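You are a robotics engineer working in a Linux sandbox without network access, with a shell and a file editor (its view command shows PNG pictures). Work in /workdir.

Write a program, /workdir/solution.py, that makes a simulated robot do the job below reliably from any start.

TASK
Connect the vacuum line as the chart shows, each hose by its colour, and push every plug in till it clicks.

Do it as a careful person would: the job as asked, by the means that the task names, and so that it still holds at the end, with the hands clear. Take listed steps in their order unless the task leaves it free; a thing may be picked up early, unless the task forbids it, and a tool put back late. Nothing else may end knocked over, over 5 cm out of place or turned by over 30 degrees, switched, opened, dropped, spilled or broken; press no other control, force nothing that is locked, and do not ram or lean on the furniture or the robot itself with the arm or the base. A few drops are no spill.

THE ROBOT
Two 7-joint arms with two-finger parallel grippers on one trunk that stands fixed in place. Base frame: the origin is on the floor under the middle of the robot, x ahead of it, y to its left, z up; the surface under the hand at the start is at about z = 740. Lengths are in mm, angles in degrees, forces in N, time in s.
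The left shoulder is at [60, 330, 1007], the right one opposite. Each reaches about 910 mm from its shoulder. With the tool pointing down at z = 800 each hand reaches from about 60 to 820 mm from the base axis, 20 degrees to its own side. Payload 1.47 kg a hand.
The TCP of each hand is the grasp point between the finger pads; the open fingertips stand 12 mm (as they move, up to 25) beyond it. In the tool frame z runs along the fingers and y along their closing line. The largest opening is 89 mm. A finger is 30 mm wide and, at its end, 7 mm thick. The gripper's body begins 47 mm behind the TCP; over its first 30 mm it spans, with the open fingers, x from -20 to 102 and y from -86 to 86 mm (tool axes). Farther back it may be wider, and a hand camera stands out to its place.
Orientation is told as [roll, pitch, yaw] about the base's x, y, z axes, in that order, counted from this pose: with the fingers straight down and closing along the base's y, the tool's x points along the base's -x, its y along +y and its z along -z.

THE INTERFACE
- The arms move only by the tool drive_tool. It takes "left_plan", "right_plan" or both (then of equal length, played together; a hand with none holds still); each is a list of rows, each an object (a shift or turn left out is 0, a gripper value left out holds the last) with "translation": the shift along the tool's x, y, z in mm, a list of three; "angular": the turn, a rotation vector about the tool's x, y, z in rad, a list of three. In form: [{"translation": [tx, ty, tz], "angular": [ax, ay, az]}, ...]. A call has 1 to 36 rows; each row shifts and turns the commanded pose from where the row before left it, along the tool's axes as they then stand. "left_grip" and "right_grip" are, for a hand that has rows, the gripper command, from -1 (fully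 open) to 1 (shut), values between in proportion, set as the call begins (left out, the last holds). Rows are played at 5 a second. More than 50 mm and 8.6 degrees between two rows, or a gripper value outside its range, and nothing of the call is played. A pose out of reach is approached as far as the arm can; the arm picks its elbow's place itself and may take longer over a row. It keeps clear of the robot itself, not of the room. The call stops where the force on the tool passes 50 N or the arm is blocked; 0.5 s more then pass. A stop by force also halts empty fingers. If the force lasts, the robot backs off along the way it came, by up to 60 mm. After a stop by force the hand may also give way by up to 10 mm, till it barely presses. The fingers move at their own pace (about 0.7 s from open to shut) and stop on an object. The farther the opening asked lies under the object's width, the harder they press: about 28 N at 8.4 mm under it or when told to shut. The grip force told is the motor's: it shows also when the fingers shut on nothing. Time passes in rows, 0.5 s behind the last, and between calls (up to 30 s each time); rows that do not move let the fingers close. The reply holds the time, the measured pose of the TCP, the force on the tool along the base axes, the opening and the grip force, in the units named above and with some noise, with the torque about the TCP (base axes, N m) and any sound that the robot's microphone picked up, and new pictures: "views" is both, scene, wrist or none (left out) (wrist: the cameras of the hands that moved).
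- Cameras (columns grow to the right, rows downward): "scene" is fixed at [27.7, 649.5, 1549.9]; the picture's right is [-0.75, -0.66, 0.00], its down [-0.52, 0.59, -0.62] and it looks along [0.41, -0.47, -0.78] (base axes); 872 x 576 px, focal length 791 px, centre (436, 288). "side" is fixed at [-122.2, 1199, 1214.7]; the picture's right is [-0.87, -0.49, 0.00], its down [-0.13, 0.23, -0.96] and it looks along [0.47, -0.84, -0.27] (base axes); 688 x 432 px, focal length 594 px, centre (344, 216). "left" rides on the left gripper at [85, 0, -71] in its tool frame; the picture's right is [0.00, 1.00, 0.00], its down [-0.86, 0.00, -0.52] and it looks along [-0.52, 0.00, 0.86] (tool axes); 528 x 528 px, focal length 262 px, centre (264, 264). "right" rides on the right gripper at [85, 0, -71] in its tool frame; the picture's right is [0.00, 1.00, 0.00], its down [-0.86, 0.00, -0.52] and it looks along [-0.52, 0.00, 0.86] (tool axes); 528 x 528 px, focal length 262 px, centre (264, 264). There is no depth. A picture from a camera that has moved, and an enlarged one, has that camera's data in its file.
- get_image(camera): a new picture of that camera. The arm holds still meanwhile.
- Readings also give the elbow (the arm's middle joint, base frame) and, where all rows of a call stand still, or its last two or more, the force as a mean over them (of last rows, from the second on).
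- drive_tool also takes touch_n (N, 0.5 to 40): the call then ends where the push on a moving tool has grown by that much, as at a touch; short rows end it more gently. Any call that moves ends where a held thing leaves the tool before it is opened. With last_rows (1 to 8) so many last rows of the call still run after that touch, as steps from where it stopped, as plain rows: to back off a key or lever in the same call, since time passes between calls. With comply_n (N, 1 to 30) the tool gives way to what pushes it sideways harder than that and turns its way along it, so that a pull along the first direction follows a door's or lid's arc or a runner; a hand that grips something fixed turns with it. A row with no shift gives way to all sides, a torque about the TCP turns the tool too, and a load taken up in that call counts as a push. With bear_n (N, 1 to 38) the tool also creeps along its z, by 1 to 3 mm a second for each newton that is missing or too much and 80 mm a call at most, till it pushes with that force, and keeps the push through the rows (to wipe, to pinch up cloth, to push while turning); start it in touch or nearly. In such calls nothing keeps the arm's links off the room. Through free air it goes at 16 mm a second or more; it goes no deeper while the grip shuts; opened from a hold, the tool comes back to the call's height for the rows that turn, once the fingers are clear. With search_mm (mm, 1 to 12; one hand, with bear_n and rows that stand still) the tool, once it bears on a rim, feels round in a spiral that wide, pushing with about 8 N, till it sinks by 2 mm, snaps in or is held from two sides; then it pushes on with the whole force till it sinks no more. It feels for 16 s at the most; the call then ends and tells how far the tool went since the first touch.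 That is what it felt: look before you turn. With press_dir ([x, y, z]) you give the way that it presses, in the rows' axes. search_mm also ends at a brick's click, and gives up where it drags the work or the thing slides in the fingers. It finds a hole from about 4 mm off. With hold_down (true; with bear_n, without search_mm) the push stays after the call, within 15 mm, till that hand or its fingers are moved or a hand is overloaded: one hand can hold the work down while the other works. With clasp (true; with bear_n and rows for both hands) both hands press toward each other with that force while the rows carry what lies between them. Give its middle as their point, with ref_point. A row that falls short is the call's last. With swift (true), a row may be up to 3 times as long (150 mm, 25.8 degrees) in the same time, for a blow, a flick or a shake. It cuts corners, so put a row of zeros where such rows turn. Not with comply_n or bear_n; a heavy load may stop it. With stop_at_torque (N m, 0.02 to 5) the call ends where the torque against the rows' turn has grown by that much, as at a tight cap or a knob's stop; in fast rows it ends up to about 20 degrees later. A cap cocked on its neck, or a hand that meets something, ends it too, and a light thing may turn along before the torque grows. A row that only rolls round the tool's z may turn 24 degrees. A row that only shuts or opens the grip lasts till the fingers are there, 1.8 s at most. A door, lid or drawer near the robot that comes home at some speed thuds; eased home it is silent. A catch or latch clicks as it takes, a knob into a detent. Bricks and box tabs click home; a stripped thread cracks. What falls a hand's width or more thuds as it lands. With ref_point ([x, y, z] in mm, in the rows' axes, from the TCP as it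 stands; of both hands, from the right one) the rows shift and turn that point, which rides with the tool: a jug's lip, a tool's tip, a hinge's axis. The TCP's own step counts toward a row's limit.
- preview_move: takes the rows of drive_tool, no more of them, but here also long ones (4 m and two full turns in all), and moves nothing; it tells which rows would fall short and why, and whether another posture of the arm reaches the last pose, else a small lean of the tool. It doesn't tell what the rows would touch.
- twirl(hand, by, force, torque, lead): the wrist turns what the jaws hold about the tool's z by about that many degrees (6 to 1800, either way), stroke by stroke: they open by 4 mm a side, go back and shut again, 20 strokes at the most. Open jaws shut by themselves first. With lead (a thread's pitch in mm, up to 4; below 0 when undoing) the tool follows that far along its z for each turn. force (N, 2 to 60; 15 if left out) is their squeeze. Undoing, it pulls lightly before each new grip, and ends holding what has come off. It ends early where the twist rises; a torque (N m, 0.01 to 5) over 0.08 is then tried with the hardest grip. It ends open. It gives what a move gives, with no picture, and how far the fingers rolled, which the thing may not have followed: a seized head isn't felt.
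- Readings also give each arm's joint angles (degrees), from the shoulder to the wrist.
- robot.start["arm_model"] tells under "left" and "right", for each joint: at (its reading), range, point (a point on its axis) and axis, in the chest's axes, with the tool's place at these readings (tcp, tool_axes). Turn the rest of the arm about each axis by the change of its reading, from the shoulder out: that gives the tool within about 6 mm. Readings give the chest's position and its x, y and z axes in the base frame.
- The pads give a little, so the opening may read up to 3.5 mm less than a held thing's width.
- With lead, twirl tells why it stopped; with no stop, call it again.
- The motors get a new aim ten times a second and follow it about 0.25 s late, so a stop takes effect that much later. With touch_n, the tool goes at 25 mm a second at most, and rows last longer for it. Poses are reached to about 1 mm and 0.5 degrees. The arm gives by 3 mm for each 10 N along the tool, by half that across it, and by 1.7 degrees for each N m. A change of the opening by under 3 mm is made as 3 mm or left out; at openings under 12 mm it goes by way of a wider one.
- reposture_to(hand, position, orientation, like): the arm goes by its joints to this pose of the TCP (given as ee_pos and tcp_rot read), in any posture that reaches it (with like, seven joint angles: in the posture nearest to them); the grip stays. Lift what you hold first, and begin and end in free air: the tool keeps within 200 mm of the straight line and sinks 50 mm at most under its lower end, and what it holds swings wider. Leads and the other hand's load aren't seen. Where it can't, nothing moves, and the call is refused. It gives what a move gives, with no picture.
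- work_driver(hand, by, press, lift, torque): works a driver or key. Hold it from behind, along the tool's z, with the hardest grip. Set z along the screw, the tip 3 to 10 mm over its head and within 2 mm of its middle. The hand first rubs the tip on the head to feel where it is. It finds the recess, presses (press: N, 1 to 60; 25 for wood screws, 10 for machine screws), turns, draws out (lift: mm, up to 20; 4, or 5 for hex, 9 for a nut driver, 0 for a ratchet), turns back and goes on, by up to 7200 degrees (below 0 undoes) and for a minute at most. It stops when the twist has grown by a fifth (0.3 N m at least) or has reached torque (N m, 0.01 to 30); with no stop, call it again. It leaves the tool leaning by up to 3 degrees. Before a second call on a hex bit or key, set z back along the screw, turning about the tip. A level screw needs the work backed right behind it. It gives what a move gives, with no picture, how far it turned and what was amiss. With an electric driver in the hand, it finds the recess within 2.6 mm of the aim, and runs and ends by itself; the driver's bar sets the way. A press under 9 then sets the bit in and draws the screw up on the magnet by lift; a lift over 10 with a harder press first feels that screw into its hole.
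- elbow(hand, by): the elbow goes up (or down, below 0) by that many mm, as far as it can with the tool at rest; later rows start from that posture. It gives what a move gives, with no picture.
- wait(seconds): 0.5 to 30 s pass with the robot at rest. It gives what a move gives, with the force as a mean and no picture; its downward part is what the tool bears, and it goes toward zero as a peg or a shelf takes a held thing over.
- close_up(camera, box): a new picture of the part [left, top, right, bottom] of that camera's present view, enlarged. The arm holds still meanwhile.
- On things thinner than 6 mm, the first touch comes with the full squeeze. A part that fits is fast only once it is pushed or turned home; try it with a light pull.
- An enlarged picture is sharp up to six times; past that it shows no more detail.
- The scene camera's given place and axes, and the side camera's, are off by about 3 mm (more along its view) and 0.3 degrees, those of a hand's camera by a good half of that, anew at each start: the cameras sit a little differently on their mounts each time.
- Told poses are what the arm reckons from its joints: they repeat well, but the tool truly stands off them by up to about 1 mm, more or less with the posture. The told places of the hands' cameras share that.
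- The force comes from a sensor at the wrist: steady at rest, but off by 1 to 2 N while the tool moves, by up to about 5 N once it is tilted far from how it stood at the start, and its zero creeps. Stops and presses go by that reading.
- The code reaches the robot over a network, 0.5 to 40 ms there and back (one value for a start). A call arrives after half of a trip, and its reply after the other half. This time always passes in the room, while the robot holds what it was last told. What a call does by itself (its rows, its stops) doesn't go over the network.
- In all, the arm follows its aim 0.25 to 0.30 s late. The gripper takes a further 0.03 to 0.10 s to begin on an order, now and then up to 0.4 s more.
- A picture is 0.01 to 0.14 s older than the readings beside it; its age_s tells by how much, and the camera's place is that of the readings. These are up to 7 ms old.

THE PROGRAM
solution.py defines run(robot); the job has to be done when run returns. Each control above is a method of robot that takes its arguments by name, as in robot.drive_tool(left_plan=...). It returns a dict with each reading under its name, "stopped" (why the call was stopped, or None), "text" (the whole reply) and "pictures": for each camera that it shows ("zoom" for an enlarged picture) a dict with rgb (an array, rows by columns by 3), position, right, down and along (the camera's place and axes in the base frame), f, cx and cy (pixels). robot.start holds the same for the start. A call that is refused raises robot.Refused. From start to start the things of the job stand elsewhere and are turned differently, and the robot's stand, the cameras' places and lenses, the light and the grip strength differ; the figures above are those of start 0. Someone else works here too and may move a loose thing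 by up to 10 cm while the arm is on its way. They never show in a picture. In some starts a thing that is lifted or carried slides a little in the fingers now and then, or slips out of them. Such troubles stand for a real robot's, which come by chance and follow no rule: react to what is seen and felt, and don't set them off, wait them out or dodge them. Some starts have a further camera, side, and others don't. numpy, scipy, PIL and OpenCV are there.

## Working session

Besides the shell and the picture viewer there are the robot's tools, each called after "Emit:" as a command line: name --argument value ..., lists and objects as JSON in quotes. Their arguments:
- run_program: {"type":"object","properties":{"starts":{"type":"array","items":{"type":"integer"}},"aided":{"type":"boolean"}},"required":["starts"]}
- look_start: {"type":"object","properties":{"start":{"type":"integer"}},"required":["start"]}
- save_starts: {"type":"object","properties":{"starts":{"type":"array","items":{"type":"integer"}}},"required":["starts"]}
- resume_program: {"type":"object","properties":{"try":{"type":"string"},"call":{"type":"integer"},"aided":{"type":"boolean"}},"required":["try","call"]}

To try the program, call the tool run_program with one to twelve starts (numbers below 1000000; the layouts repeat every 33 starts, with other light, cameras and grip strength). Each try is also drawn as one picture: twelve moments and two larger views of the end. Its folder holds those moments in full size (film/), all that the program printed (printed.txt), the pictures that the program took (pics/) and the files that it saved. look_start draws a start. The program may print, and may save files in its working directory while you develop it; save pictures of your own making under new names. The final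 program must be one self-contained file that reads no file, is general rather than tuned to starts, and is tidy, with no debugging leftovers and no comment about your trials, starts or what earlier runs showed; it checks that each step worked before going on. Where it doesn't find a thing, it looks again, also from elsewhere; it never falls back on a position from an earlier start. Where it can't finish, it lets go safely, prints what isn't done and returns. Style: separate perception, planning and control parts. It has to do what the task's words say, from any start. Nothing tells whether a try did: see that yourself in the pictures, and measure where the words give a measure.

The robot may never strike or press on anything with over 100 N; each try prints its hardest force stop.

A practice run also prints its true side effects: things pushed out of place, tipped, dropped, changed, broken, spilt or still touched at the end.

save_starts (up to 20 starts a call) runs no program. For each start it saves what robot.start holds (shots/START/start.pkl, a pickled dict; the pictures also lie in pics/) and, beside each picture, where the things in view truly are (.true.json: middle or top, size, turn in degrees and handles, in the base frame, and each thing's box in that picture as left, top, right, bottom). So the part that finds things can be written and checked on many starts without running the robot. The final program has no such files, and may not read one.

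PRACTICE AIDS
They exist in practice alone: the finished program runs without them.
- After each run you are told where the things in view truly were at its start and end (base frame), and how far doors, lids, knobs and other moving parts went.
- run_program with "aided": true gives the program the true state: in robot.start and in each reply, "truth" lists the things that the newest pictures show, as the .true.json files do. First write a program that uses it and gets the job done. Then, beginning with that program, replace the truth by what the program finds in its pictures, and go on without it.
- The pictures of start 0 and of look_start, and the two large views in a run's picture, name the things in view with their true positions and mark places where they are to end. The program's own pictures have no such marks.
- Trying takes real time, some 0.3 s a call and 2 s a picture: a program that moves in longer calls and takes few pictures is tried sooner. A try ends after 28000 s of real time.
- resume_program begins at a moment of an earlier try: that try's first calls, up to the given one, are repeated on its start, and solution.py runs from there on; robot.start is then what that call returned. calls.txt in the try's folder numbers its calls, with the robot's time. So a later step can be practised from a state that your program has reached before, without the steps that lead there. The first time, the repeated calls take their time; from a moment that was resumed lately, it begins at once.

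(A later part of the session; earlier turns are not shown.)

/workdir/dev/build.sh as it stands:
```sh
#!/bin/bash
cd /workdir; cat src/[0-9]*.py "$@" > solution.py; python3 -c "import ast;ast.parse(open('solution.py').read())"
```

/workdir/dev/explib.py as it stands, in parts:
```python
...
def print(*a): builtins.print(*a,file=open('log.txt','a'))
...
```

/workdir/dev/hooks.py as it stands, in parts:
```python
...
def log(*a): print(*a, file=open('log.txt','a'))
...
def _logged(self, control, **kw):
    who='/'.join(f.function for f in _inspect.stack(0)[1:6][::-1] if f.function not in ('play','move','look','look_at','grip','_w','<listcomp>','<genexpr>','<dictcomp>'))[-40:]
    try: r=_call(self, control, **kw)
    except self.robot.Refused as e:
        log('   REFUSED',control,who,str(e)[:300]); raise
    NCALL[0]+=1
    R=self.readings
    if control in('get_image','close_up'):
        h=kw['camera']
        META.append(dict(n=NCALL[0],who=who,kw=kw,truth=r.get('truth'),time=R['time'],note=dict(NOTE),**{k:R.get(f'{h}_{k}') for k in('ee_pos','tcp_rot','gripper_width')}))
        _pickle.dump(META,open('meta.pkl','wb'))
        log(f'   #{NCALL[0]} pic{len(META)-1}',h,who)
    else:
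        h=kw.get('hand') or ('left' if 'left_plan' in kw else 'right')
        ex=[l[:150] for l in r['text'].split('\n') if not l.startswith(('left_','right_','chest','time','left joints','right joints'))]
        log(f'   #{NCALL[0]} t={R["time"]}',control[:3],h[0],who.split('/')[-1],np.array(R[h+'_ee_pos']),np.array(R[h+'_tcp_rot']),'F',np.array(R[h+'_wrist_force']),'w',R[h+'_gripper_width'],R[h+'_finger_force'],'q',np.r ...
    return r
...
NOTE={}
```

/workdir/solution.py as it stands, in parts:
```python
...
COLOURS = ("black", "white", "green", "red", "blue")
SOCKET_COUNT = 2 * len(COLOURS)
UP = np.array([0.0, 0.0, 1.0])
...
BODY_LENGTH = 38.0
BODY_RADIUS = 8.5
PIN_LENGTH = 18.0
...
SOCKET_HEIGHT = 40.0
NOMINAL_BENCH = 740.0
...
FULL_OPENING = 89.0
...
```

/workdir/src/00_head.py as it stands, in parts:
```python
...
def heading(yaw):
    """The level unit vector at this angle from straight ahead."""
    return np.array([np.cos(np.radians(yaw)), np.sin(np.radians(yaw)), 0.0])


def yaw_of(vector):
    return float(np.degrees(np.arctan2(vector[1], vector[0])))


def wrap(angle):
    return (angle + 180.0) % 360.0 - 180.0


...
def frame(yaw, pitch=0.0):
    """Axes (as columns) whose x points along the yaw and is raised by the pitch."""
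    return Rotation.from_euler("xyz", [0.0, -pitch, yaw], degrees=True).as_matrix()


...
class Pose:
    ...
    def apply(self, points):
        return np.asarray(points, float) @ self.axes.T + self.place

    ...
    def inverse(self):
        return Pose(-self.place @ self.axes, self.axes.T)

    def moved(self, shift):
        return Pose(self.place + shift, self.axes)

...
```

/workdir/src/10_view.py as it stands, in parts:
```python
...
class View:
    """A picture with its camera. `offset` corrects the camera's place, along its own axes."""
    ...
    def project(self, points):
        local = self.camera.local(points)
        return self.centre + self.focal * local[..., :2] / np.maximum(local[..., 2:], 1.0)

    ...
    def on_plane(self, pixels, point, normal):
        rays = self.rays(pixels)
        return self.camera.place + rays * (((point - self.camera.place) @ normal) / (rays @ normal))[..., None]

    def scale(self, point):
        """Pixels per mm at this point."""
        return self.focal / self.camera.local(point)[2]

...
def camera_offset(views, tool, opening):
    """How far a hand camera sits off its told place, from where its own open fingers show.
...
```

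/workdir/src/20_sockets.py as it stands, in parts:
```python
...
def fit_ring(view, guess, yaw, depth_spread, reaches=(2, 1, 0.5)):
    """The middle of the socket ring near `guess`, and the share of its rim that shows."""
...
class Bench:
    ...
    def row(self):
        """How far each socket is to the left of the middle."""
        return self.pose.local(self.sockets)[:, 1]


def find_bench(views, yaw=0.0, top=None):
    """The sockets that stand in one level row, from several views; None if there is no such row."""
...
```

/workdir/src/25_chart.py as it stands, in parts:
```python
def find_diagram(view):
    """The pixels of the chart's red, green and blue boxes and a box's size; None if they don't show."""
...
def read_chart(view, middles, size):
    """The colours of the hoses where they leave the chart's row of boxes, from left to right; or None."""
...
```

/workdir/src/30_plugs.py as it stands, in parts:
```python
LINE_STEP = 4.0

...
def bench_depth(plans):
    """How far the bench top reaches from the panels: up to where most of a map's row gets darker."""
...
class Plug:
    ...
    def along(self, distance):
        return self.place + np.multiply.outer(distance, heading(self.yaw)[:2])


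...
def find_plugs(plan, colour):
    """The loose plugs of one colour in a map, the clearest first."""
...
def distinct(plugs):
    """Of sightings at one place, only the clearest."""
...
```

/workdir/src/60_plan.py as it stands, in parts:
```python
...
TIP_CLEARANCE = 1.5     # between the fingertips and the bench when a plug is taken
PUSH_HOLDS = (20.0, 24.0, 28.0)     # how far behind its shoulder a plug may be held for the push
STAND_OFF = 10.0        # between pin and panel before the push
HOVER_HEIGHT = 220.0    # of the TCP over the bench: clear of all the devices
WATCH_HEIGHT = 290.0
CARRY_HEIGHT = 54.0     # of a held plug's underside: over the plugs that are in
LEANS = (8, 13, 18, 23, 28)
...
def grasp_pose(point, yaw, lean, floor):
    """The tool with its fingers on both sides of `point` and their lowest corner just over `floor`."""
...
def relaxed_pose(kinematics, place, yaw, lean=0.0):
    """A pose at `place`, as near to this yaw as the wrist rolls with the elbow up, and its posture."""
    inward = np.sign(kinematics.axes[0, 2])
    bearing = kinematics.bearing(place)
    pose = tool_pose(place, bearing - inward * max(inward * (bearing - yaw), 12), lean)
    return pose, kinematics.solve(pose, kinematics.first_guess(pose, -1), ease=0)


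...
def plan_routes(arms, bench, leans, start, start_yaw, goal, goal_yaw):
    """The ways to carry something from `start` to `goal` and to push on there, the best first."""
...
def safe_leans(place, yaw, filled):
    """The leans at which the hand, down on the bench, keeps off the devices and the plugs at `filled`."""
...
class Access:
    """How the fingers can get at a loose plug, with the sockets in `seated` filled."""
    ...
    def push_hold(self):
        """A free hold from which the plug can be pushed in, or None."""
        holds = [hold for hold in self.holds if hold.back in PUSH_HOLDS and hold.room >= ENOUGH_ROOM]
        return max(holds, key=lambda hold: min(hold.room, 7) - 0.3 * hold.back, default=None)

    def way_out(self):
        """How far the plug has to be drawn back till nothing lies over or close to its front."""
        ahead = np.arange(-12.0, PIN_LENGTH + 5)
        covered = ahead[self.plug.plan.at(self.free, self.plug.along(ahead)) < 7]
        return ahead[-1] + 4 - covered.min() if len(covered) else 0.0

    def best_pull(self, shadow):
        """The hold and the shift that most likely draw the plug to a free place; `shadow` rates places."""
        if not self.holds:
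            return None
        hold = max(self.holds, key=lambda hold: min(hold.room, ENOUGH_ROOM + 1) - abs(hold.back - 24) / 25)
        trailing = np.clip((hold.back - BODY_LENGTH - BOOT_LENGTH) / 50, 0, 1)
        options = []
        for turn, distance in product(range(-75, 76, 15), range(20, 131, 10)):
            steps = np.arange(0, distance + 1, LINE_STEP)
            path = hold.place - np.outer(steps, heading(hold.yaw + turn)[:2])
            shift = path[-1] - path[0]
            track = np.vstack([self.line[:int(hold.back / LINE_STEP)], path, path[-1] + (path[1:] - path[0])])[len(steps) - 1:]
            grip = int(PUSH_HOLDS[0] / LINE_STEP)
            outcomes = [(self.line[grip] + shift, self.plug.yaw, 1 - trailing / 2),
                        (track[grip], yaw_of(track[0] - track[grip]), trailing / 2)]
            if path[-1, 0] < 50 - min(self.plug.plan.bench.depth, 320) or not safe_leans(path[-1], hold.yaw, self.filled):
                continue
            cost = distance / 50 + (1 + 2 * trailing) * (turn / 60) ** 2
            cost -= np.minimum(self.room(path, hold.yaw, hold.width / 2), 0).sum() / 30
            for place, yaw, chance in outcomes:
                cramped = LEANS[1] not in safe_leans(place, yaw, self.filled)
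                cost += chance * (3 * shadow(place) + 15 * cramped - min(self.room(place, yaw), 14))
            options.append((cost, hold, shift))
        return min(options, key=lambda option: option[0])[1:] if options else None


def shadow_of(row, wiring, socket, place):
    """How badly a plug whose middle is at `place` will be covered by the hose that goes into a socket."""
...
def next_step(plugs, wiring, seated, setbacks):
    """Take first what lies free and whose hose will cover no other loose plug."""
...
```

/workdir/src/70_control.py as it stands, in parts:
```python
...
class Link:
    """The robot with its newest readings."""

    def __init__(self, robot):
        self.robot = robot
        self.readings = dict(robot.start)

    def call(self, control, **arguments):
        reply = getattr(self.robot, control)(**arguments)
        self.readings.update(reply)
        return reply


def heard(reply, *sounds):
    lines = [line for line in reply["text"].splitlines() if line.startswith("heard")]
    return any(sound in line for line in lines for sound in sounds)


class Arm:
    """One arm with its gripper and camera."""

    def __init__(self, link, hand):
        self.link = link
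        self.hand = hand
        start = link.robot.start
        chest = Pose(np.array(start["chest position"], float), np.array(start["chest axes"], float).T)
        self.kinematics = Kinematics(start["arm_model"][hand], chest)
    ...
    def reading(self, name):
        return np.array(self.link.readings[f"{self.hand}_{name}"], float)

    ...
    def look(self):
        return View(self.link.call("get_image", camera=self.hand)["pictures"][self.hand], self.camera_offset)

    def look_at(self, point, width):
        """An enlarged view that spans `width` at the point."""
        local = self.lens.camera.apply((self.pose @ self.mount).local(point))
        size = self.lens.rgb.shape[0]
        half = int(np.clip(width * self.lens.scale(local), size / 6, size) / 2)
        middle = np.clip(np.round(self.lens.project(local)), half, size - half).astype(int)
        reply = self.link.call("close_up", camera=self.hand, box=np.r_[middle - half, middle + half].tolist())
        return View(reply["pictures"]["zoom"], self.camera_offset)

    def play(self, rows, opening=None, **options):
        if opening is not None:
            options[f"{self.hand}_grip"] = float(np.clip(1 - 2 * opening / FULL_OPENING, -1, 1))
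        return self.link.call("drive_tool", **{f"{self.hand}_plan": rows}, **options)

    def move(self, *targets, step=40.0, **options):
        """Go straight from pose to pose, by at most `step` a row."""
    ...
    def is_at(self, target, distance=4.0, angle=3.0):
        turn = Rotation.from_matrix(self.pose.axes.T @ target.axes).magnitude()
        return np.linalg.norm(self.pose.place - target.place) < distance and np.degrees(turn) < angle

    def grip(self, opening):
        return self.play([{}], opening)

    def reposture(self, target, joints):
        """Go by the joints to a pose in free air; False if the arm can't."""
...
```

View /tmp/a.png

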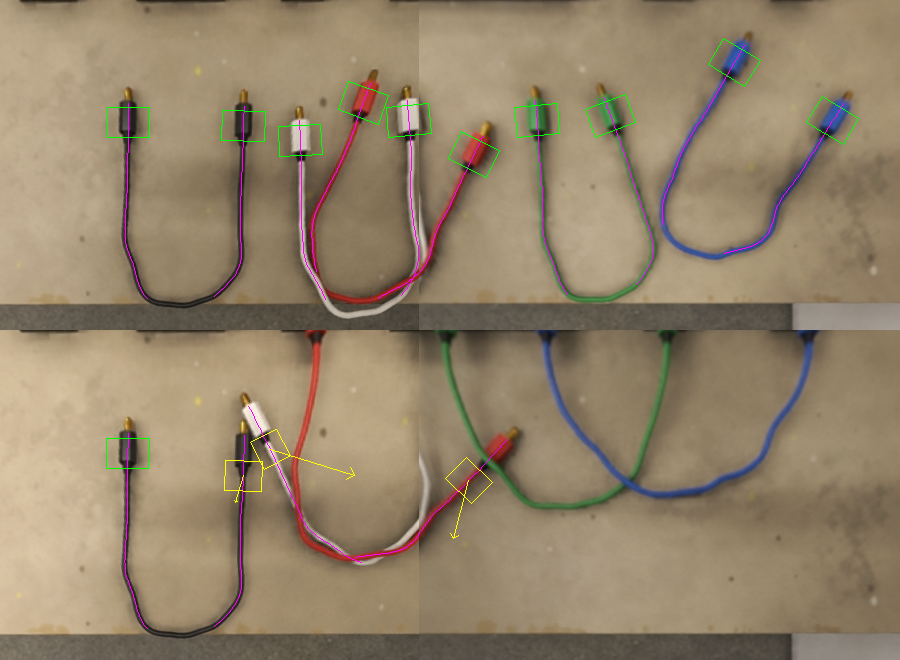

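```bash
cd /workdir && sed -i 's|hold.width / 2), 0).sum() / 30|hold.width / 2), 0).sum() / 8|' src/60_plan.py && python3 - <<'E'
p='src/70_control.py'; s=open(p).read()
s=s.replace('''    """The robot with its newest readings."""
''','''    """The robot with its newest readings and a count of the sounds heard."""
''').replace('''        self.readings = dict(robot.start)
''','''        self.readings = dict(robot.start)
        self.sounds = Counter()
''').replace('''        self.readings.update(reply)
''','''        self.readings.update(reply)
        for line in reply["text"].splitlines():
            if line.startswith("heard"):
                self.sounds.update(sound for sound in ("snap", "click", "pop") if sound in line)
''')
a=s.index('def heard('); b=s.index('class Arm')
s=s[:a]+s[b:]
s=s.replace('''    def look_at(self, point, width):
        """An enlarged view that spans `width` at the point."""
        local = self.lens.camera.apply((self.pose @ self.mount).local(point))
        size = self.lens.rgb.shape[0]
        half = int(np.clip(width * self.lens.scale(local), size / 6, size) / 2)
        middle = np.clip(np.round(self.lens.project(local)), half, size - half).astype(int)
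        reply = self.link.call("close_up", camera=self.hand, box=np.r_[middle - half, middle + half].tolist())
        return View(reply["pictures"]["zoom"], self.camera_offset)
''','''    def zoom(self, pixel, width):
        """An enlarged view of the square about a pixel."""
        size = self.lens.rgb.shape[0]
        half = int(np.clip(width, size / 6, size) / 2)
        middle = np.clip(np.round(pixel), half, size - half).astype(int)
        reply = self.link.call("close_up", camera=self.hand, box=np.r_[middle - half, middle + half].tolist())
        return View(reply["pictures"]["zoom"], self.camera_offset)

    def look_at(self, point, width):
        """An enlarged view that spans `width` at the point."""
        local = self.lens.camera.apply((self.pose @ self.mount).local(point))
        return self.zoom(self.lens.project(local), width * self.lens.scale(local))

    def look_closely(self):
        """Two enlarged views that cover all that the fingers leave free."""
        size = self.lens.rgb.shape[0]
        return [self.zoom((column, 0), 0.6 * size) for column in (0, size)]
''')
open(p,'w').write(s)
E
cat > src/80_job.py <<'E'
class GiveUp(Exception):
    """The job can't go on."""


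class Setback(Exception):
    """A step didn't work; the hand is empty again and the job goes on with a new look."""


class Job:
    def __init__(self, robot):
        self.link = Link(robot)
        self.arms = {hand: Arm(self.link, hand) for hand in ("left", "right")}
        self.bench = None
        self.wiring = ()
        self.seated = set()
        self.setbacks = Counter()

    # ---- getting to know the place

    def survey(self):
        """Find the sockets, from several places if need be. Returns the views that show them."""
        arms = sorted(self.arms.values(), key=lambda arm: arm.side * arm.pose.place[1])
        earlier = {arm: [arm.lens] for arm in arms}
        for ahead, aside in ((400, 200), (520, 230), (330, 260), (620, 200)):
            views = []
            for arm in arms:
                place = np.array([ahead, aside * arm.side, NOMINAL_BENCH + WATCH_HEIGHT + 20])
                arm.reposture(*relaxed_pose(arm.kinematics, place, 0, 20))
            for arm in arms:
                earlier[arm].append(View(self.link.call("get_image", camera=arm.hand)["pictures"][arm.hand]))
                offset = camera_offset(earlier[arm], arm.pose, arm.opening)
                if offset is not None:
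                    arm.camera_offset = offset
                size = arm.lens.rgb.shape[0]
                views += [arm.zoom((column, 0.44 * size), 0.53 * size) for column in (0, size)]
            rough = find_bench(views)
            self.bench = rough and find_bench(views, rough.yaw)
            if self.bench and len(self.bench.sockets) == SOCKET_COUNT:
                return views
        raise GiveUp("the sockets were not all found")

    def read_wiring(self):
        for hand, place, lean in (("left", (-40, 40, 340), 40), ("right", (-40, -40, 340), 40),
                                  ("left", (-80, 200, 300), 50), ("right", (-80, -200, 300), 50)):
            arm = self.arms[hand]
            self.make_way(arm, [self.bench.pose.apply(place)])
            arm.reposture(*relaxed_pose(arm.kinematics, self.bench.pose.apply(place), self.bench.yaw, lean))
            diagram = find_diagram(arm.look())
            for shift in (2, 0, -2) if diagram else ():
                middles, size = diagram
                view = arm.zoom(middles.mean(0) + [shift * size, 0], 12 * size)
                enlarged = find_diagram(view)
                self.wiring = enlarged and read_chart(view, *enlarged)
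                if self.wiring:
                    return
        raise GiveUp("the chart could not be read")

    def touch_bench(self, views):
        """Feel the bench's height at a bare spot and place the sockets anew with it."""
        plans = self.overview()
        depth = bench_depth(plans)
        arm, plan = self.arms["left"], plans[0]
        bare = np.minimum(ndimage.distance_transform_edt(plan.labels == BARE), 70)
        away = np.linalg.norm((plan.places - self.bench.pose.local(arm.pose.place)[:2]) * [4, 1], axis=2)
        spot = self.bench.pose.apply([*plan.places.reshape(-1, 2)[(bare - away / 8).argmax()], 0])
        above, joints = relaxed_pose(arm.kinematics, spot + HOVER_HEIGHT * UP, self.bench.yaw, LEANS[0])
        self.make_way(arm, [spot])
        arm.reposture(above, joints)
        height = self.descend(arm, grasp_pose(spot, yaw_of(-above.axes[:, 0]), LEANS[0], self.bench.top), 26, doubt=15)
        self.withdraw(arm)
        if height is None:
            raise GiveUp("the bench top was not felt")
        self.bench = find_bench(views, self.bench.yaw, self.bench.top + height + TIP_CLEARANCE)
        self.bench.depth = depth

    # ---- looking

    def watch(self, arm, aside=230.0):
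        place = self.bench.pose.apply([-165, arm.side * aside, WATCH_HEIGHT])
        return arm.reposture(*relaxed_pose(arm.kinematics, place, self.bench.yaw))

    def make_way(self, arm, places):
        """Put the other hand well aside of the places where this one is to work."""
        other = next(other for other in self.arms.values() if other is not arm)
        self.watch(other, np.clip(330 + max(other.side * self.bench.pose.local(places)[:, 1]), 230, 500))

    def overview(self, aside=230.0, closely=False):
        for arm in sorted(self.arms.values(), key=lambda arm: arm.side * self.bench.pose.local(arm.pose.place)[1]):
            self.watch(arm, aside)
        return [Map(view, self.bench) for arm in self.arms.values()
                for view in (arm.look_closely() if closely else [arm.look()])]

    def empty_sockets(self, colour):
        return [socket for socket, wanted in enumerate(self.wiring) if wanted == colour and socket not in self.seated]

    def find_loose_plugs(self):
        """The plugs that are still to go in. If some don't show clearly, look again from elsewhere."""
        sightings = {colour: [] for colour in set(self.wiring) if self.empty_sockets(colour)}
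        for aside, closely in ((230, False), (170, True), (330, True)):
            plans = self.overview(aside, closely)
            plugs = []
            for colour, seen in sightings.items():
                seen += [plug for plan in plans for plug in find_plugs(plan, colour)]
                plugs += distinct(seen)[:len(self.empty_sockets(colour))]
            clear = [plug for plug in plugs if plug.score > CLEAR_PLUG]
            if len(clear) + len(self.seated) == SOCKET_COUNT:
                break
        return clear or plugs

    def look_down(self, arm, plug):
        """The plug as the hand over it sees it now."""
        view = arm.zoom((arm.lens.centre[0], 0), 0.57 * arm.lens.rgb.shape[0])
        for seen in find_plugs(Map(view, self.bench), plug.colour):
            if np.linalg.norm(seen.along(-BODY_LENGTH / 2) - plug.along(-BODY_LENGTH / 2)) < 25:
                return Access(seen, self.wiring, self.seated)
        raise Setback("the plug is no longer where it was seen")

    # ---- moving

    def on_bench(self, place, height=BODY_RADIUS):
        return self.bench.pose.apply([*place, height])

    def hover(self, leans, start, start_yaw, goal, goal_yaw):
        """Bring the hand that suits this carry over its start (in the bench's frame). Returns the route."""
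        bench = self.bench
        start = self.on_bench(start)
        for route in plan_routes({hand: arm.kinematics for hand, arm in self.arms.items()}, bench, leans,
                                 start, start_yaw + bench.yaw, goal, goal_yaw + bench.yaw):
            arm = self.arms[route.hand]
            self.make_way(arm, [start, goal, route.hover.place])
            if arm.reposture(route.hover, route.joints):
                return route
        raise Setback("no hand reaches the plug")

    def descend(self, arm, grasp, opening, doubt=4.0):
        """Lower the fingers till they touch. Returns how far over the grasp pose that is, or None."""
        arm.move(grasp.moved(150 * UP), grasp.moved(110 * UP), opening=opening)
        if not arm.is_at(grasp.moved(110 * UP)):
            return None
        for height, step in ((doubt + 2, 5), (-doubt - TIP_CLEARANCE, 1.5)):
            if arm.move(grasp.moved(height * UP), step=step, touch_n=3)["stopped"]:
                return arm.pose.place[2] - grasp.place[2]
        return None

    def withdraw(self, arm):
        """Let go, rise out from between the hoses and open wide."""
        arm.grip(max(arm.opening + 8, 14) if arm.reading("finger_force") > 5 else arm.opening)
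        low = arm.pose
        height = low.place[2] - self.bench.top
        if height < 100:
            arm.move(low.moved((115 - height) * UP - 4 * heading(self.bench.yaw)), step=15)
        back = np.clip(self.bench.pose.local(low.place)[0] + 100, 0, None)
        arm.move(low.moved((HOVER_HEIGHT + 20 - height) * UP - back * heading(self.bench.yaw)))
        arm.grip(FULL_OPENING)

    def take(self, arm, hold, lean, slack):
        """Close the fingers on a hold, if they come down to within `slack` of the bench."""
        grasp = grasp_pose(self.on_bench(hold.place), hold.yaw + self.bench.yaw, lean, self.bench.top)
        height = self.descend(arm, grasp, hold.opening)
        if height is None or height + TIP_CLEARANCE > slack:
            raise Setback("the fingers did not get down to the bench")
        arm.grip(0)
        if not hold.width - 5 < arm.opening < hold.width + slack:
            raise Setback("the fingers closed on something else")

    def pull_free(self, arm, access, step):
        """Draw a plug along the bench to where it lies free and no hose will come to cover it."""
        others = [socket for socket in range(SOCKET_COUNT) if socket not in self.seated and socket != step.socket]

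        def shadow(place):
            return step.aside * max((shadow_of(self.bench.row, self.wiring, other, place) for other in others), default=0)

        behind = arm.pose.moved(-60 * heading(access.plug.yaw + self.bench.yaw))
        if np.linalg.norm(access.plug.plan.eye[:2] - access.plug.place) < 100:
            arm.move(behind)
            access = self.look_down(arm, access.plug)
        pull = access.best_pull(shadow)
        if pull is None:
            raise Setback("there is no place to take the hose")
        hold, shift = pull
        route = self.hover(hold.leans, hold.place, hold.yaw, self.on_bench(hold.place + shift), hold.yaw)
        arm = self.arms[route.hand]
        self.take(arm, hold, route.lean, 8)
        start = arm.pose
        end = start.moved(self.bench.pose.axes @ [*shift, 0])
        arm.move(start.moved(4 * UP), end.moved(4 * UP), end.moved(2 * UP), step=5, touch_n=6)

    def connect(self, step):
        """Put one plug in, or draw it free if it can't be taken for that."""
        bench, plug = self.bench, step.plug
        socket, inward = bench.sockets[step.socket], heading(bench.yaw)
        place = plug.along(-PUSH_HOLDS[0])
        leans = safe_leans(plug.along(-PUSH_HOLDS[1]), plug.yaw, bench.row[sorted(self.seated)]) or LEANS
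        route = self.hover(leans, place, plug.yaw, socket - PUSH_HOLDS[0] * inward, 0)
        arm = self.arms[route.hand]
        access = self.look_down(arm, plug)
        hold = access.push_hold()
        if step.aside or hold is None:
            return self.pull_free(arm, access, step)
        lean = next((lean for lean in hold.leans if lean >= route.lean), hold.leans[-1])
        self.take(arm, hold, lean, 3)
        taken = arm.pose
        self.check_held(arm, plug.colour, hold, lean)

        stand = grasp_pose(socket - (hold.back + PIN_LENGTH + STAND_OFF) * inward, bench.yaw, lean, bench.top)
        stand.place[2] = taken.place[2] + SOCKET_HEIGHT - BODY_RADIUS
        out = taken.moved(3 * UP - access.way_out() * heading(hold.yaw + bench.yaw))
        high = out.moved((CARRY_HEIGHT - 3) * UP - max(0.0, (out.place - stand.place) @ inward) * inward)
        path = [taken.moved(3 * UP), out, high, stand.moved((high.place[2] - stand.place[2]) * UP), stand]
        for passed, pose in enumerate(path[1:], 1):
            reply = arm.move(pose, step=5, touch_n=7)
            if reply["stopped"] or abs(arm.opening - hold.width) > 3:
                break
        else:
            passed = len(path)
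            if self.check_held(arm, plug.colour, hold, lean) and self.push_in(arm, step.socket, stand):
                self.seated.add(step.socket)
                return None
        if abs(arm.opening - hold.width) < 3:
            arm.move(*path[passed - 1::-1], step=5, touch_n=7)
        raise Setback("the plug did not get into its socket")

    def check_held(self, arm, colour, hold, lean):
        self.view = arm.look_at(arm.pose.apply([-15, 0, 17]), 85)
        return True

    def push_in(self, arm, socket, stand):
        """Aim at the socket's ring and push till the plug clicks."""
        inward = heading(self.bench.yaw)
        guess = self.bench.sockets[socket]
        ring, share = fit_ring(self.view, guess, self.bench.yaw, 0.5, (4, 2, 1, 0.5))
        ring = self.view.on_plane(self.view.project(ring), guess, UP)
        if share > 0.4 and np.linalg.norm(ring - guess) < 7:
            stand = stand.moved(ring - guess)
        self.aimed = (ring - guess, share)
        arm.move(stand.moved((STAND_OFF - 3) * inward), step=3, touch_n=5)
        clicks = self.link.sounds["snap"] + self.link.sounds["click"]
        arm.play([{}] * 10, bear_n=38, press_dir=(inward @ arm.pose.axes).tolist(), search_mm=6)
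        return self.link.sounds["snap"] + self.link.sounds["click"] > clicks

    def clear_hands(self):
        for arm in self.arms.values():
            if self.bench and (arm.pose.place[2] < self.bench.top + HOVER_HEIGHT - 30 or arm.opening < FULL_OPENING - 10):
                self.withdraw(arm)

    def run(self):
        views = self.survey()
        self.read_wiring()
        self.touch_bench(views)
        for _ in range(24):
            if len(self.seated) == SOCKET_COUNT:
                break
            plugs = self.find_loose_plugs()
            if not plugs:
                raise GiveUp("a plug was not found")
            step = next_step(plugs, self.wiring, self.seated, self.setbacks)
            try:
                self.connect(step)
                self.setbacks[step.socket] += 0.3
            except Setback:
                self.setbacks[step.socket] += 1
            self.clear_hands()
        self.overview(closely=True)


def run(robot):
    job = Job(robot)
    try:
        job.run()
    except GiveUp as reason:
        print("Stopped:", reason)
    job.clear_hands()
    print("not in:", sorted(set(range(SOCKET_COUNT)) - job.seated))
E
cat > dev/hooks2.py <<'E'
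# step-level logging
def _tp(truth):
    out=[]
    for t in truth or []:
        if 'plug' in t['name']:
            y=wrap(t['yaw']+90); y=y if abs(y)<100 else wrap(y+180)
            out.append((COLOURS.index(t['name'].split()[0]),np.array(t['centre'])+12*heading(y),y,t['tilt']))
    return out
def _near(job,c,p):
    l=[x for x in _tp(job.link.readings.get('truth')) if x[0]==c]
    return min(l,key=lambda x:np.linalg.norm(x[1]-p)) if l else None
def _wrap(cls,name,after=None,before=None):
    f=getattr(cls,name)
    def _w(*a,**k):
        if before: before(*a,**k)
        try: r=f(*a,**k)
        except Setback as e:
            if name=='connect': log('SETBACK',e)
            raise
        if after: after(r,*a,**k)
        return r
    setattr(cls,name,_w)
def _bench(r,j,*a):
    b=j.bench; NOTE['bench']=(b.sockets.copy(),b.yaw,b.top,b.depth)
    for h,x in j.arms.items(): NOTE['off_'+h]=x.camera_offset
    t=_tp(j.link.robot.start.get('truth'))
    log('BENCH',b.pose.place,round(b.yaw,1),b.depth,'true top',t and np.median([x[1][2] for x in t])-8.3,[x.camera_offset for x in j.arms.values()])
_wrap(Job,'survey',_bench); _wrap(Job,'touch_bench',_bench)
_rw=Job.read_wiring
def _rw2(j):
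    try: _rw(j); log('WIRING',j.wiring==(0,0,1,3,1,2,3,4,2,4),'pics',sum('read_wiring' in m['who'] for m in META))
    except GiveUp: log('WIRING FAILED'); j.wiring=(0,0,1,3,1,2,3,4,2,4)
Job.read_wiring=_rw2
_wrap(Job,'find_loose_plugs',lambda r,j:log('LOOSE',len(r),'of',10-len(j.seated),'min score',round(min([p.score for p in r],default=0),2)),lambda j:NOTE.update(seated=set(j.seated)))
def _st(j,s):
    NOTE.update(colour=s.plug.colour,socket=s.socket,step=NOTE.get('step',-1)+1,plug=(s.plug.place,s.plug.yaw)); log(f'STEP {NOTE["step"]} #{NCALL[0]}',COLOURS[s.plug.colour],s.plug.place.round(),round(s.plug.yaw),'->',s.socket,'ASIDE'*s.aside)
_wrap(Job,'connect',lambda r,j,s:NOTE.update(seated=set(j.seated)),_st)
_wrap(Job,'hover',lambda r,*a:log('ROUTE',r.hand,r.lean,round(r.cost)))
def _ld(r,j,arm,plug):
    p=j.on_bench(r.plug.place); q=_near(j,plug.colour,p); h=r.push_hold()
    log('SEEN',round(r.plug.score,2),q and ((p-q[1])@frame(q[2]),round(r.plug.yaw+j.bench.yaw-q[2]),q[3]),'hold',h and (h.back,round(float(h.room),1),h.leans[0]),'out',r.way_out())
_wrap(Job,'look_down',_ld)
_wrap(Access,'best_pull',lambda r,*a:log('PULL',r and (r[0].back,r[0].place.round(),round(r[0].yaw),round(float(r[0].room),1),r[1].round())))
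def _ch(r,j,arm,colour,hold,lean):
    q=_near(j,colour,arm.pose.place); P=arm.pose@grasp_pose(np.array([-hold.back,0,0]),0,lean,-BODY_RADIUS-TIP_CLEARANCE).inverse()
    log('HELD',r,q and (P.local(q[1]),q[3]),arm.opening)
_wrap(Job,'check_held',_ch,lambda j,arm,c,hold,lean:NOTE.update(back=hold.back,lean=lean))
def _pi(r,j,arm,socket,stand):
    log('PUSH',r,'aim',j.aimed[0]@j.bench.pose.axes,round(j.aimed[1],2),'went',(arm.pose.place-stand.place-j.aimed[0])@j.bench.pose.axes,'pitch',round(arm.reading('tcp_rot')[1]+NOTE['lean']))
_wrap(Job,'push_in',_pi)
_run=run
def run(robot):
    try: _run(robot)
    except Exception:
        import traceback; log(traceback.format_exc()); print(traceback.format_exc()[-600:])
    log('END real',round(_time.time()-_T0))
E
sed -i "s/_inspect.stack(0)\[1:6\]/_inspect.stack(0)[1:7]/; s/'look','look_at',/'look','look_at','zoom','look_closely',/" dev/hooks.py
dev/build.sh dev/hooks.py dev/hooks2.py && echo ok
```

```text
ok
```

Emit:
run_program --starts '[0,5]' --aided true

```text
start 0: the program ran to its end; ended at 32 s after 29 calls; force stops 0; side effects: none; picture: runs/008_start0/film.png
truly, at the start (base frame, mm): black hose middle [317.0, 411.0, 744.0]; black hose plug middle [418.0, 497.0, 749.0], turned -76.0 degrees; black hose plug middle [447.0, 385.0, 749.0], turned -76.0 degrees; white hose middle [340.0, 257.0, 744.0]; white hose plug middle [458.0, 317.0, 749.0], turned -89.0 degrees; white hose plug middle [460.0, 201.0, 749.0], turned -89.0 degrees; red hose middle [347.0, -8.0, 746.0]; red hose plug middle [473.0, 27.0, 749.0], turned -99.0 degrees; red hose plug middle [456.0, -85.0, 749.0], turned -100.0 degrees; green hose middle [260.0, 23.0, 744.0]; green hose plug middle [373.0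, 92.0, 749.0], turned -84.0 degrees; green hose plug middle [385.0, -23.0, 749.0], turned -85.0 degrees; blue hose middle [310.0, -282.0, 744.0]; blue hose plug middle [401.0, -186.0, 749.0], turned -70.0 degrees; blue hose plug middle [442.0, -295.0, 749.0], turned -70.0 degrees
truly, at the end (base frame, mm): black hose middle [317.0, 411.0, 744.0]; black hose plug middle [418.0, 497.0, 749.0], turned -76.0 degrees; black hose plug middle [447.0, 385.0, 749.0], turned -76.0 degrees; white hose middle [340.0, 257.0, 744.0]; white hose plug middle [458.0, 317.0, 749.0], turned -89.0 degrees; white hose plug middle [460.0, 201.0, 749.0], turned -89.0 degrees; red hose middle [347.0, -8.0, 746.0]; red hose plug middle [473.0, 27.0, 749.0], turned -99.0 degrees; red hose plug middle [456.0, -85.0, 749.0], turned -100.0 degrees; green hose middle [260.0, 23.0, 744.0]; green hose plug middle [373.0, 92.0, 749.0], turned -84.0 degrees; green hose plug middle [385.0, -23.0, 749.0], turned -85.0 degrees; blue hose middle [310.0, -282.0, 744.0]; blue hose plug middle [401.0, -186.0, 749.0], turned -70.0 degrees; blue hose plug middle [442.0, -295.0, 749.0], turned -70.0 degrees
Traceback (most recent call last):
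  File "solution.py", line 1286, in run
    try: _run(robot)
         ~~~~^^^^^^^
  File "solution.py", line 1204, in run
    job.run()
    ~~~~~~~^^
  File "solution.py", line 1188, in run
    plugs = self.find_loose_plugs()
  File "solution.py", line 1249, in _w
    try: r=f(*a,**k)
           ~^^^^^^^^
  File "solution.py", line 1040, in find_loose_plugs
    clear = [plug for plug in plugs if plug.score > CLEAR_PLUG]
                                                    ^^^^^^^^^^
NameError: name 'CLEAR_PLUG' is not defined

start 5: the program ran to its end; ended at 31 s after 29 calls; force stops 0; side effects: none; picture: runs/008_start5/film.png
truly, at the start (base frame, mm): black hose middle [541.0, 269.0, 752.0]; black hose plug middle [658.0, 331.0, 756.0], turned -88.0 degrees; black hose plug middle [662.0, 215.0, 756.0], turned -88.0 degrees; white hose middle [543.0, 88.0, 754.0]; white hose plug middle [649.0, 157.0, 756.0], turned -85.0 degrees; white hose plug middle [675.0, 50.0, 756.0], turned -83.0 degrees; red hose middle [556.0, 79.0, 754.0]; red hose plug middle [690.0, 93.0, 756.0], turned -106.0 degrees; red hose plug middle [645.0, -21.0, 756.0], turned -113.0 degrees; green hose middle [570.0, -141.0, 752.0]; green hose plug middle [681.0, -78.0, 756.0], turned -83.0 degrees; green hose plug middle [689.0, -150.0, 756.0], turned -67.0 degrees; blue hose middle [617.0, -272.0, 752.0]; blue hose plug middle [750.0, -276.0, 756.0], turned -115.0 degrees; blue hose plug middle [696.0, -378.0, 756.0], turned -118.0 degrees
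truly, at the end (base frame, mm): black hose middle [541.0, 269.0, 752.0]; black hose plug middle [658.0, 331.0, 756.0], turned -88.0 degrees; black hose plug middle [662.0, 215.0, 756.0], turned -88.0 degrees; white hose middle [543.0, 88.0, 754.0]; white hose plug middle [649.0, 157.0, 756.0], turned -85.0 degrees; white hose plug middle [675.0, 50.0, 756.0], turned -83.0 degrees; red hose middle [556.0, 79.0, 754.0]; red hose plug middle [690.0, 93.0, 756.0], turned -106.0 degrees; red hose plug middle [645.0, -21.0, 756.0], turned -113.0 degrees; green hose middle [570.0, -141.0, 752.0]; green hose plug middle [681.0, -78.0, 756.0], turned -83.0 degrees; green hose plug middle [689.0, -150.0, 756.0], turned -67.0 degrees; blue hose middle [617.0, -272.0, 752.0]; blue hose plug middle [750.0, -276.0, 756.0], turned -115.0 degrees; blue hose plug middle [696.0, -378.0, 756.0], turned -118.0 degrees
Traceback (most recent call last):
  File "solution.py", line 1286, in run
    try: _run(robot)
         ~~~~^^^^^^^
  File "solution.py", line 1204, in run
    job.run()
    ~~~~~~~^^
  File "solution.py", line 1188, in run
    plugs = self.find_loose_plugs()
  File "solution.py", line 1249, in _w
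    try: r=f(*a,**k)
           ~^^^^^^^^
  File "solution.py", line 1040, in find_loose_plugs
    clear = [plug for plug in plugs if plug.score > CLEAR_PLUG]
                                                    ^^^^^^^^^^
NameError: name 'CLEAR_PLUG' is not defined
```

```bash
cd /workdir && sed -i 's/^LINE_STEP = 4.0$/LINE_STEP = 4.0         # between the points of a traced hose\nCLEAR_PLUG = 0.95       # the score of a plug that shows beyond doubt/' src/30_plugs.py && dev/build.sh dev/hooks.py dev/hooks2.py && grep -hv '^   #' runs/008_start*/log.txt | grep -E '^[A-Z]{3}' ; python3 -m pyflakes solution.py 2>&1 | head -3; wc -l solution.py
```

```text
BENCH [520.3  89.8 738.9] 1.8 inf true top 740.7 [array([-0.5,  0.4, -0.8]), array([-1.2, -0.3, -2.2])]
WIRING True pics 2
BENCH [518.1  88.9 741.8] 1.8 303.0 true top 740.7 [array([-0.5,  0.4, -0.8]), array([-1.2, -0.3, -2.2])]
END real 26
BENCH [783.4  45.2 751.2] 3.1 inf true top 747.7 [array([-0.4,  1. ,  1.7]), array([-0.3,  0.7, -3.4])]
WIRING True pics 2
BENCH [786.3  44.8 749.4] 3.1 295.0 true top 747.7 [array([-0.4,  1. ,  1.7]), array([-0.3,  0.7, -3.4])]
END real 26
python3.13: No module named pyflakes
1290 solution.py
```

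Emit:
run_program --starts '[0,5]' --aided true

```text
start 0: the program ran to its end; ended at 986 s after 594 calls; force stops 0; side effects: none; picture: runs/009_start0/film.png
truly, at the start (base frame, mm): black hose middle [317.0, 411.0, 744.0]; black hose plug middle [418.0, 497.0, 749.0], turned -76.0 degrees; black hose plug middle [447.0, 385.0, 749.0], turned -76.0 degrees; white hose middle [340.0, 257.0, 744.0]; white hose plug middle [458.0, 317.0, 749.0], turned -89.0 degrees; white hose plug middle [460.0, 201.0, 749.0], turned -89.0 degrees; red hose middle [347.0, -8.0, 746.0]; red hose plug middle [473.0, 27.0, 749.0], turned -99.0 degrees; red hose plug middle [456.0, -85.0, 749.0], turned -100.0 degrees; green hose middle [260.0, 23.0, 744.0]; green hose plug middle [373.0, 92.0, 749.0], turned -84.0 degrees; green hose plug middle [385.0, -23.0, 749.0], turned -85.0 degrees; blue hose middle [310.0, -282.0, 744.0]; blue hose plug middle [401.0, -186.0, 749.0], turned -70.0 degrees; blue hose plug middle [442.0, -295.0, 749.0], turned -70.0 degrees
truly, at the end (base frame, mm): black hose middle [382.0, 405.0, 761.0]; black hose plug middle [498.0, 464.0, 780.0], turned -88.0 degrees; black hose plug middle [501.0, 352.0, 780.0], turned -88.0 degrees; white hose middle [395.0, 197.0, 762.0]; white hose plug middle [502.0, 306.0, 780.0], turned -88.0 degrees; white hose plug middle [508.0, 94.0, 780.0], turned -89.0 degrees; red hose middle [375.0, 126.0, 764.0]; red hose plug middle [505.0, 204.0, 780.0], turned -88.0 degrees; red hose plug middle [462.0, -3.0, 752.0], turned -121.0 degrees; green hose middle [402.0, -57.0, 760.0]; green hose plug middle [509.0, 47.0, 780.0], turned -88.0 degrees; green hose plug middle [515.0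, -155.0, 780.0], turned -89.0 degrees; blue hose middle [409.0, -167.0, 766.0]; blue hose plug middle [512.0, -45.0, 780.0], turned -88.0 degrees; blue hose plug middle [519.0, -285.0, 780.0], turned -89.0 degrees
not in: [6]

start 5: the program ran to its end; ended at 1168 s after 767 calls; force stops 0; side effects: none; picture: runs/009_start5/film.png
truly, at the start (base frame, mm): black hose middle [541.0, 269.0, 752.0]; black hose plug middle [658.0, 331.0, 756.0], turned -88.0 degrees; black hose plug middle [662.0, 215.0, 756.0], turned -88.0 degrees; white hose middle [543.0, 88.0, 754.0]; white hose plug middle [649.0, 157.0, 756.0], turned -85.0 degrees; white hose plug middle [675.0, 50.0, 756.0], turned -83.0 degrees; red hose middle [556.0, 79.0, 754.0]; red hose plug middle [690.0, 93.0, 756.0], turned -106.0 degrees; red hose plug middle [645.0, -21.0, 756.0], turned -113.0 degrees; green hose middle [570.0, -141.0, 752.0]; green hose plug middle [681.0, -78.0, 756.0], turned -83.0 degrees; green hose plug middle [689.0, -150.0, 756.0], turned -67.0 degrees; blue hose middle [617.0, -272.0, 752.0]; blue hose plug middle [750.0, -276.0, 756.0], turned -115.0 degrees; blue hose plug middle [696.0, -378.0, 756.0], turned -118.0 degrees
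truly, at the end (base frame, mm): black hose middle [646.0, 356.0, 769.0]; black hose plug middle [760.0, 418.0, 788.0], turned -87.0 degrees; black hose plug middle [767.0, 306.0, 788.0], turned -87.0 degrees; white hose middle [666.0, 149.0, 768.0]; white hose plug middle [769.0, 260.0, 788.0], turned -86.0 degrees; white hose plug middle [781.0, 48.0, 788.0], turned -88.0 degrees; red hose middle [666.0, 49.0, 769.0]; red hose plug middle [768.0, 157.0, 788.0], turned -84.0 degrees; red hose plug middle [786.0, -44.0, 788.0], turned -88.0 degrees; green hose middle [670.0, -105.0, 768.0]; green hose plug middle [777.0, 0.0, 787.0], turned -85.0 degrees; green hose plug middle [786.0, -200.0, 787.0], turned -89.0 degrees; blue hose middle [686.0, -220.0, 773.0]; blue hose plug middle [782.0, -92.0, 789.0], turned -83.0 degrees; blue hose plug middle [801.0, -331.0, 788.0], turned -87.0 degrees
not in: [3, 5, 7, 8]
```

```bash
cd /workdir && cat > dev/sum.py <<'E'
import sys,re,glob
# one line per step
for d in sys.argv[1:]:
    print('==',d); line=''
    for l in open(f'/workdir/runs/{d}/log.txt'):
        if l.startswith('   #'):
            m=re.search(r'heard: (\w+)',l)
            if m and m.group(1)!='snap': line+=' !'+m.group(1)
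            continue
        l=re.sub(r'array|np\.float64|[(),\']','',l.strip()); l=re.sub(r'\.(?=[ \]])','',l); l=re.sub(r' +',' ',l).replace('[ ','[').replace(' ]',']')
        if l.startswith('LOOSE'):
            print(line); line=''; w=l.split()
            if w[1]==w[3] and float(w[-1])>1: continue
        if l.startswith(('BENCH','WIRING True')): continue
        for a,b in(('STEP ',''),('ROUTE left','L'),('ROUTE right','R'),('SEEN','S'),('HELD True','H'),('SETBACK','XX')): l=l.replace(a,b)
        line+=' '+l[:70]
    print(line)
E
python3 dev/sum.py 009_start0 | cut -c1-260
```

```text
== 009_start0

 0 #29 white [-40 231] 0 -> 2 L 8 10 S 1.8 [-0.7 0.9 1.1] 0 90 hold 20.0 40.0 8 out 0.0 H [0.4 -0.2 -1] 90 16.8 H [0 0.4 -1.8] 90 16.8 PUSH True aim [-4.3 1 0] 0.78 went [39.3 -0.3 -0.2] pitch 10
 1 #50 black [-52 301] 14 -> 1 L 8 8 S 1.8 [-1.2 -0.3 1.1] 0 90 hold 20.0 51.1 8 out 0.0 H [1.8 0.1 -1.2] 90 16.4 H [1.4 -0.3 -1.7] 90 16.4 PUSH True aim [-4.7 1.7 0] 0.72 went [38.9 -0.4 0.1] pitch 11
 2 #71 black [-78 415] 24 -> 0 L 8 16 S 1.8 [-0.4 0.1 1.1] 0 90 hold 20.0 60.0 8 out 0.0 H [-0.1 0.3 -1.7] 90 16.8 H [-0.1 -0.6 -1.9] 90 16.8 PUSH True aim [-5 2.4 0] 0.74 went [40.3 1 0.2] pitch 10
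 3 #92 white [-41 116] 0 -> 4 R 8 7 S 1.8 [1.5 0.9 1.1] 0 90 hold 20.0 48.0 8 out 0.0 H [-2.5 0 -1.4] 90 16.4 H [-1.5 -0.4 -1.6] 90 16.4 PUSH True aim [-4.3 0.3 0] 0.89 went [39.5 0.8 0.6] pitch 9
 4 #115 red [-33 -63] -11 -> 3 L 8 5 S 1.8 [0.1 0.8 1.1] 0 90 hold 20.0 39.0 8 out 0.0 H [1.9 -0.3 -1.4] 90 16.8 H [1.7 -0.6 -2] 90 16.4 PUSH True aim [-4.3 -0.5 0] 0.8 went [38.7 -0.1 -0.2] pitch 11
 5 #138 blue [-76 -375] 20 -> 9 R 8 19 S 1.8 [0.4 0.6 1.1] 0 90 hold 20.0 62.0 8 out 0.0 H [0.3 0.2 -1.2] 90 16.8 H [-0.6 0 -1.8] 90 16.4 PUSH True aim [-4.7 -1.4 0] 0.78 went [38.4 0 0.1] pitch 10
 6 #159 green [-134 11] 2 -> 5 L 8 2 S 1.8 [-0.3 0.5 1.1] 0 90 hold 20.0 7.6 8 out 0.0 H [0.7 0.1 -1.3] 90 16.4 H [-0 0.4 -1.3] 90 16.4 PUSH True aim [-4.8 0.5 0] 0.8 went [39.2 -1 -0.1] pitch 10
 7 #182 blue [-100 -232] 32 -> 7 ASIDE L 8 5 S 1.8 [0.5 -0.3 1.1] 0 90 hold 20.0 74.7 8 out 0.0 S 1.77 [1.7 -0.3 1.1] 1 90 hold 20.0 67.9 8 out 0.0 PULL 24.0 [-119 -246] 33 71.3 [-27 -54] L 8 6
 8 #201 blue [-111 -237] 38 -> 7 ASIDE L 8 6 S 1.8 [-0.2 1.1 1.1] 0 90 hold 20.0 85.7 8 out 0.0 S 1.77 [1.2 0.7 1.1] 1 90 hold 20.0 76.5 8 out 0.0 PULL 24.0 [-130 -253] 39 80.7 [-28 -39] L 8 5
 9 #220 green [-65 -88] 13 -> 8 R 8 5 S 1.58 [1 -0.7 1.1] 1 90 hold None out 0.0 S 1.57 [1.4 0.3 1.1] 1 90 hold None out 0.0 PULL 68.0 [-132 -102] 9 7.0 [-55 -24] L 8 1
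 10 #240 red [-138 -178] -78 -> 6 R 8 5 S 1.75 [1.3 0.8 0.1] 1 83 hold None out 0.0 S 1.64 [0.8 1.3 0.1] 1 83 hold None out 0.0 PULL 88.0 [-161 -93] -74 6.4 [-24 85] R 8 2
 11 #260 red [-159 -92] -73 -> 6 R 8 5 S 1.8 [1.3 0.7 -1.9] 1 89 hold None out 21.0 S 1.8 [2.6 2.3 -1.9] 2 89 hold None out 25.0 PULL 44.0 [-171 -54] -70 7.0 [-13 38] R 8 1
 12 #280 red [-165 -54] -64 -> 6 R 8 5 S 1.8 [0.1 1.6 1.1] 0 87 hold 20.0 23.4 8 out 0.0 H [-0.3 0.4 -1.5] 87 16.8 H [-0.2 -0.3 -0.9] 87 16.8 PUSH False aim [-4.4 0.5 0] 0.81 went [27.8 -1.1 0.8] pitch 2 XX the plug did not get into its socket
 LOOSE 2 of 3 min score 1.75 13 #316 green [-72 -162] -22 -> 8 R 8 3 S 1.8 [1 0.3 1.1] 1 90 hold 20.0 54.3 8 out 0.0 H [-1.3 0.3 -1.6] 90 16.4 H [-1.1 -0.4 -1.6] 90 16.4 PUSH True aim [-4.7 -2.5 0] 0.75 went [39.1 0.3 0.3] pitch 9
 LOOSE 1 of 2 min score 1.8 14 #350 blue [-131 -242] 46 -> 7 L 8 5 S 1.8 [-0.8 0.3 1.1] 0 90 hold 20.0 16.2 8 out 12.0 H [1.1 -0.4 -1.2] 90 16.8 H [1.3 0.1 -1.2] 90 16.8 PUSH True aim [-4.6 -0.7 0] 0.74 went [37.9 -0.9 -0.3] pitch 10
 LOOSE 1 of 1 min score 0.81 15 #385 red [12 -80] -5 -> 6 R 8 3 S 1.45 [3.1 -1 -30.9] 0 89 hold None out 27.0 S 1.35 [8.9 -0.2 -30.9] 1 89 hold None out 33.0 PULL 72.0 [-69 -81] -13 16.2 [-48 -1] R 8 2
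 16 #404 red [-26 -106] -40 -> 6 R 8 3 S 1.61 [1.7 0.7 -0.9] 1 76 hold None out 0.0 S 1.44 [3.5 1 -0.9] 2 76 hold None out 5.0 PULL 40.0 [-59 -88] -26 19.8 [-18 9] R 8 2
 17 #424 red [-44 -98] -40 -> 6 R 8 4 S 1.6 [1.9 0.4 -0.9] 1 75 hold 20.0 19.6 8 out 0.0 H [-2.9 0.6 0.8] 75 16.8 H [-2.9 -0 0.8] 75 16.4 PUSH False aim [-5 -0.9 0] 0.84 went [27 0.5 3.7] pitch 2 XX the plug did not get into its socket
 18 #448 red [-46 -98] -42 -> 6 R 8 3 S 1.63 [2 0.6 -1.9] 2 74 hold 20.0 19.0 8 out 0.0 H [-1.8 -0 1.2] 74 16.4 H [-2.2 0.5 1.2] 74 16.4 PUSH False aim [-3.6 -0.5 0] 0.84 went [24.8 0.5 3.9] pitch 2 XX the plug did not get into its socket
 19 #472 red [-47 -99] -42 -> 6 R 8 3 S 1.61 [1.1 0.2 -0.9] 2 75 hold 20.0 18.2 8 out 0.0 H [-1 -0.3 1.7] 75 16.8 H [-1.6 0.1 1.3] 75 16.4 PUSH False aim [-3.5 -0.4 0] 0.86 went [23.8 0.1 4.5] pitch 2 XX the plug did not get into its socket
 20 #496 red [-48 -98] -42 -> 6 R 8 3 S 1.6 [2.2 -0 -1.9] 1 74 hold 20.0 19.0 8 out 0.0 H [-2.2 0.5 1.8] 75 16.8 H [-1.7 0.3 1.5] 75 16.4 PUSH False aim [-3 -0.7 0] 0.9 went [24.4 0.1 4.2] pitch 2 XX the plug did not get into its socket
 21 #520 red [-49 -99] -44 -> 6 R 8 3 S 1.63 [2.1 0.8 -1.9] 1 75 hold 20.0 19.0 8 out 0.0 H [-2.4 -0.2 1.9] 74 16.8 H [-2.2 -0.1 1.2] 75 16.4 PUSH False aim [-4.4 -0.6 0] 0.84 went [25.5 0.1 4.2] pitch 2 XX the plug did not get into its socket
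 22 #544 red [-50 -99] -44 -> 6 R 8 3 S 1.6 [2.1 0.9 -1.9] 2 74 hold 20.0 19.0 8 out 0.0 H [-2.5 -0.1 1.8] 74 16.4 H [-1.5 0.1 0.8] 75 16.8 PUSH False aim [-4.2 -0.6 0] 0.85 went [25.2 0.3 4.5] pitch 2 XX the plug did not get into its socket
 23 #568 red [-49 -98] -43 -> 6 R 8 3 S 1.63 [2.6 0.2 -1.9] 1 74 hold 20.0 18.0 8 out 0.0 H [-3 0.2 1.8] 74 16.4 H [-2.8 -0.2 1.7] 74 16.4 PUSH False aim [-4.6 -0.6 0] 0.94 went [25.9 0.6 4.2] pitch 2 XX the plug did not get into its socket END real 1078
```

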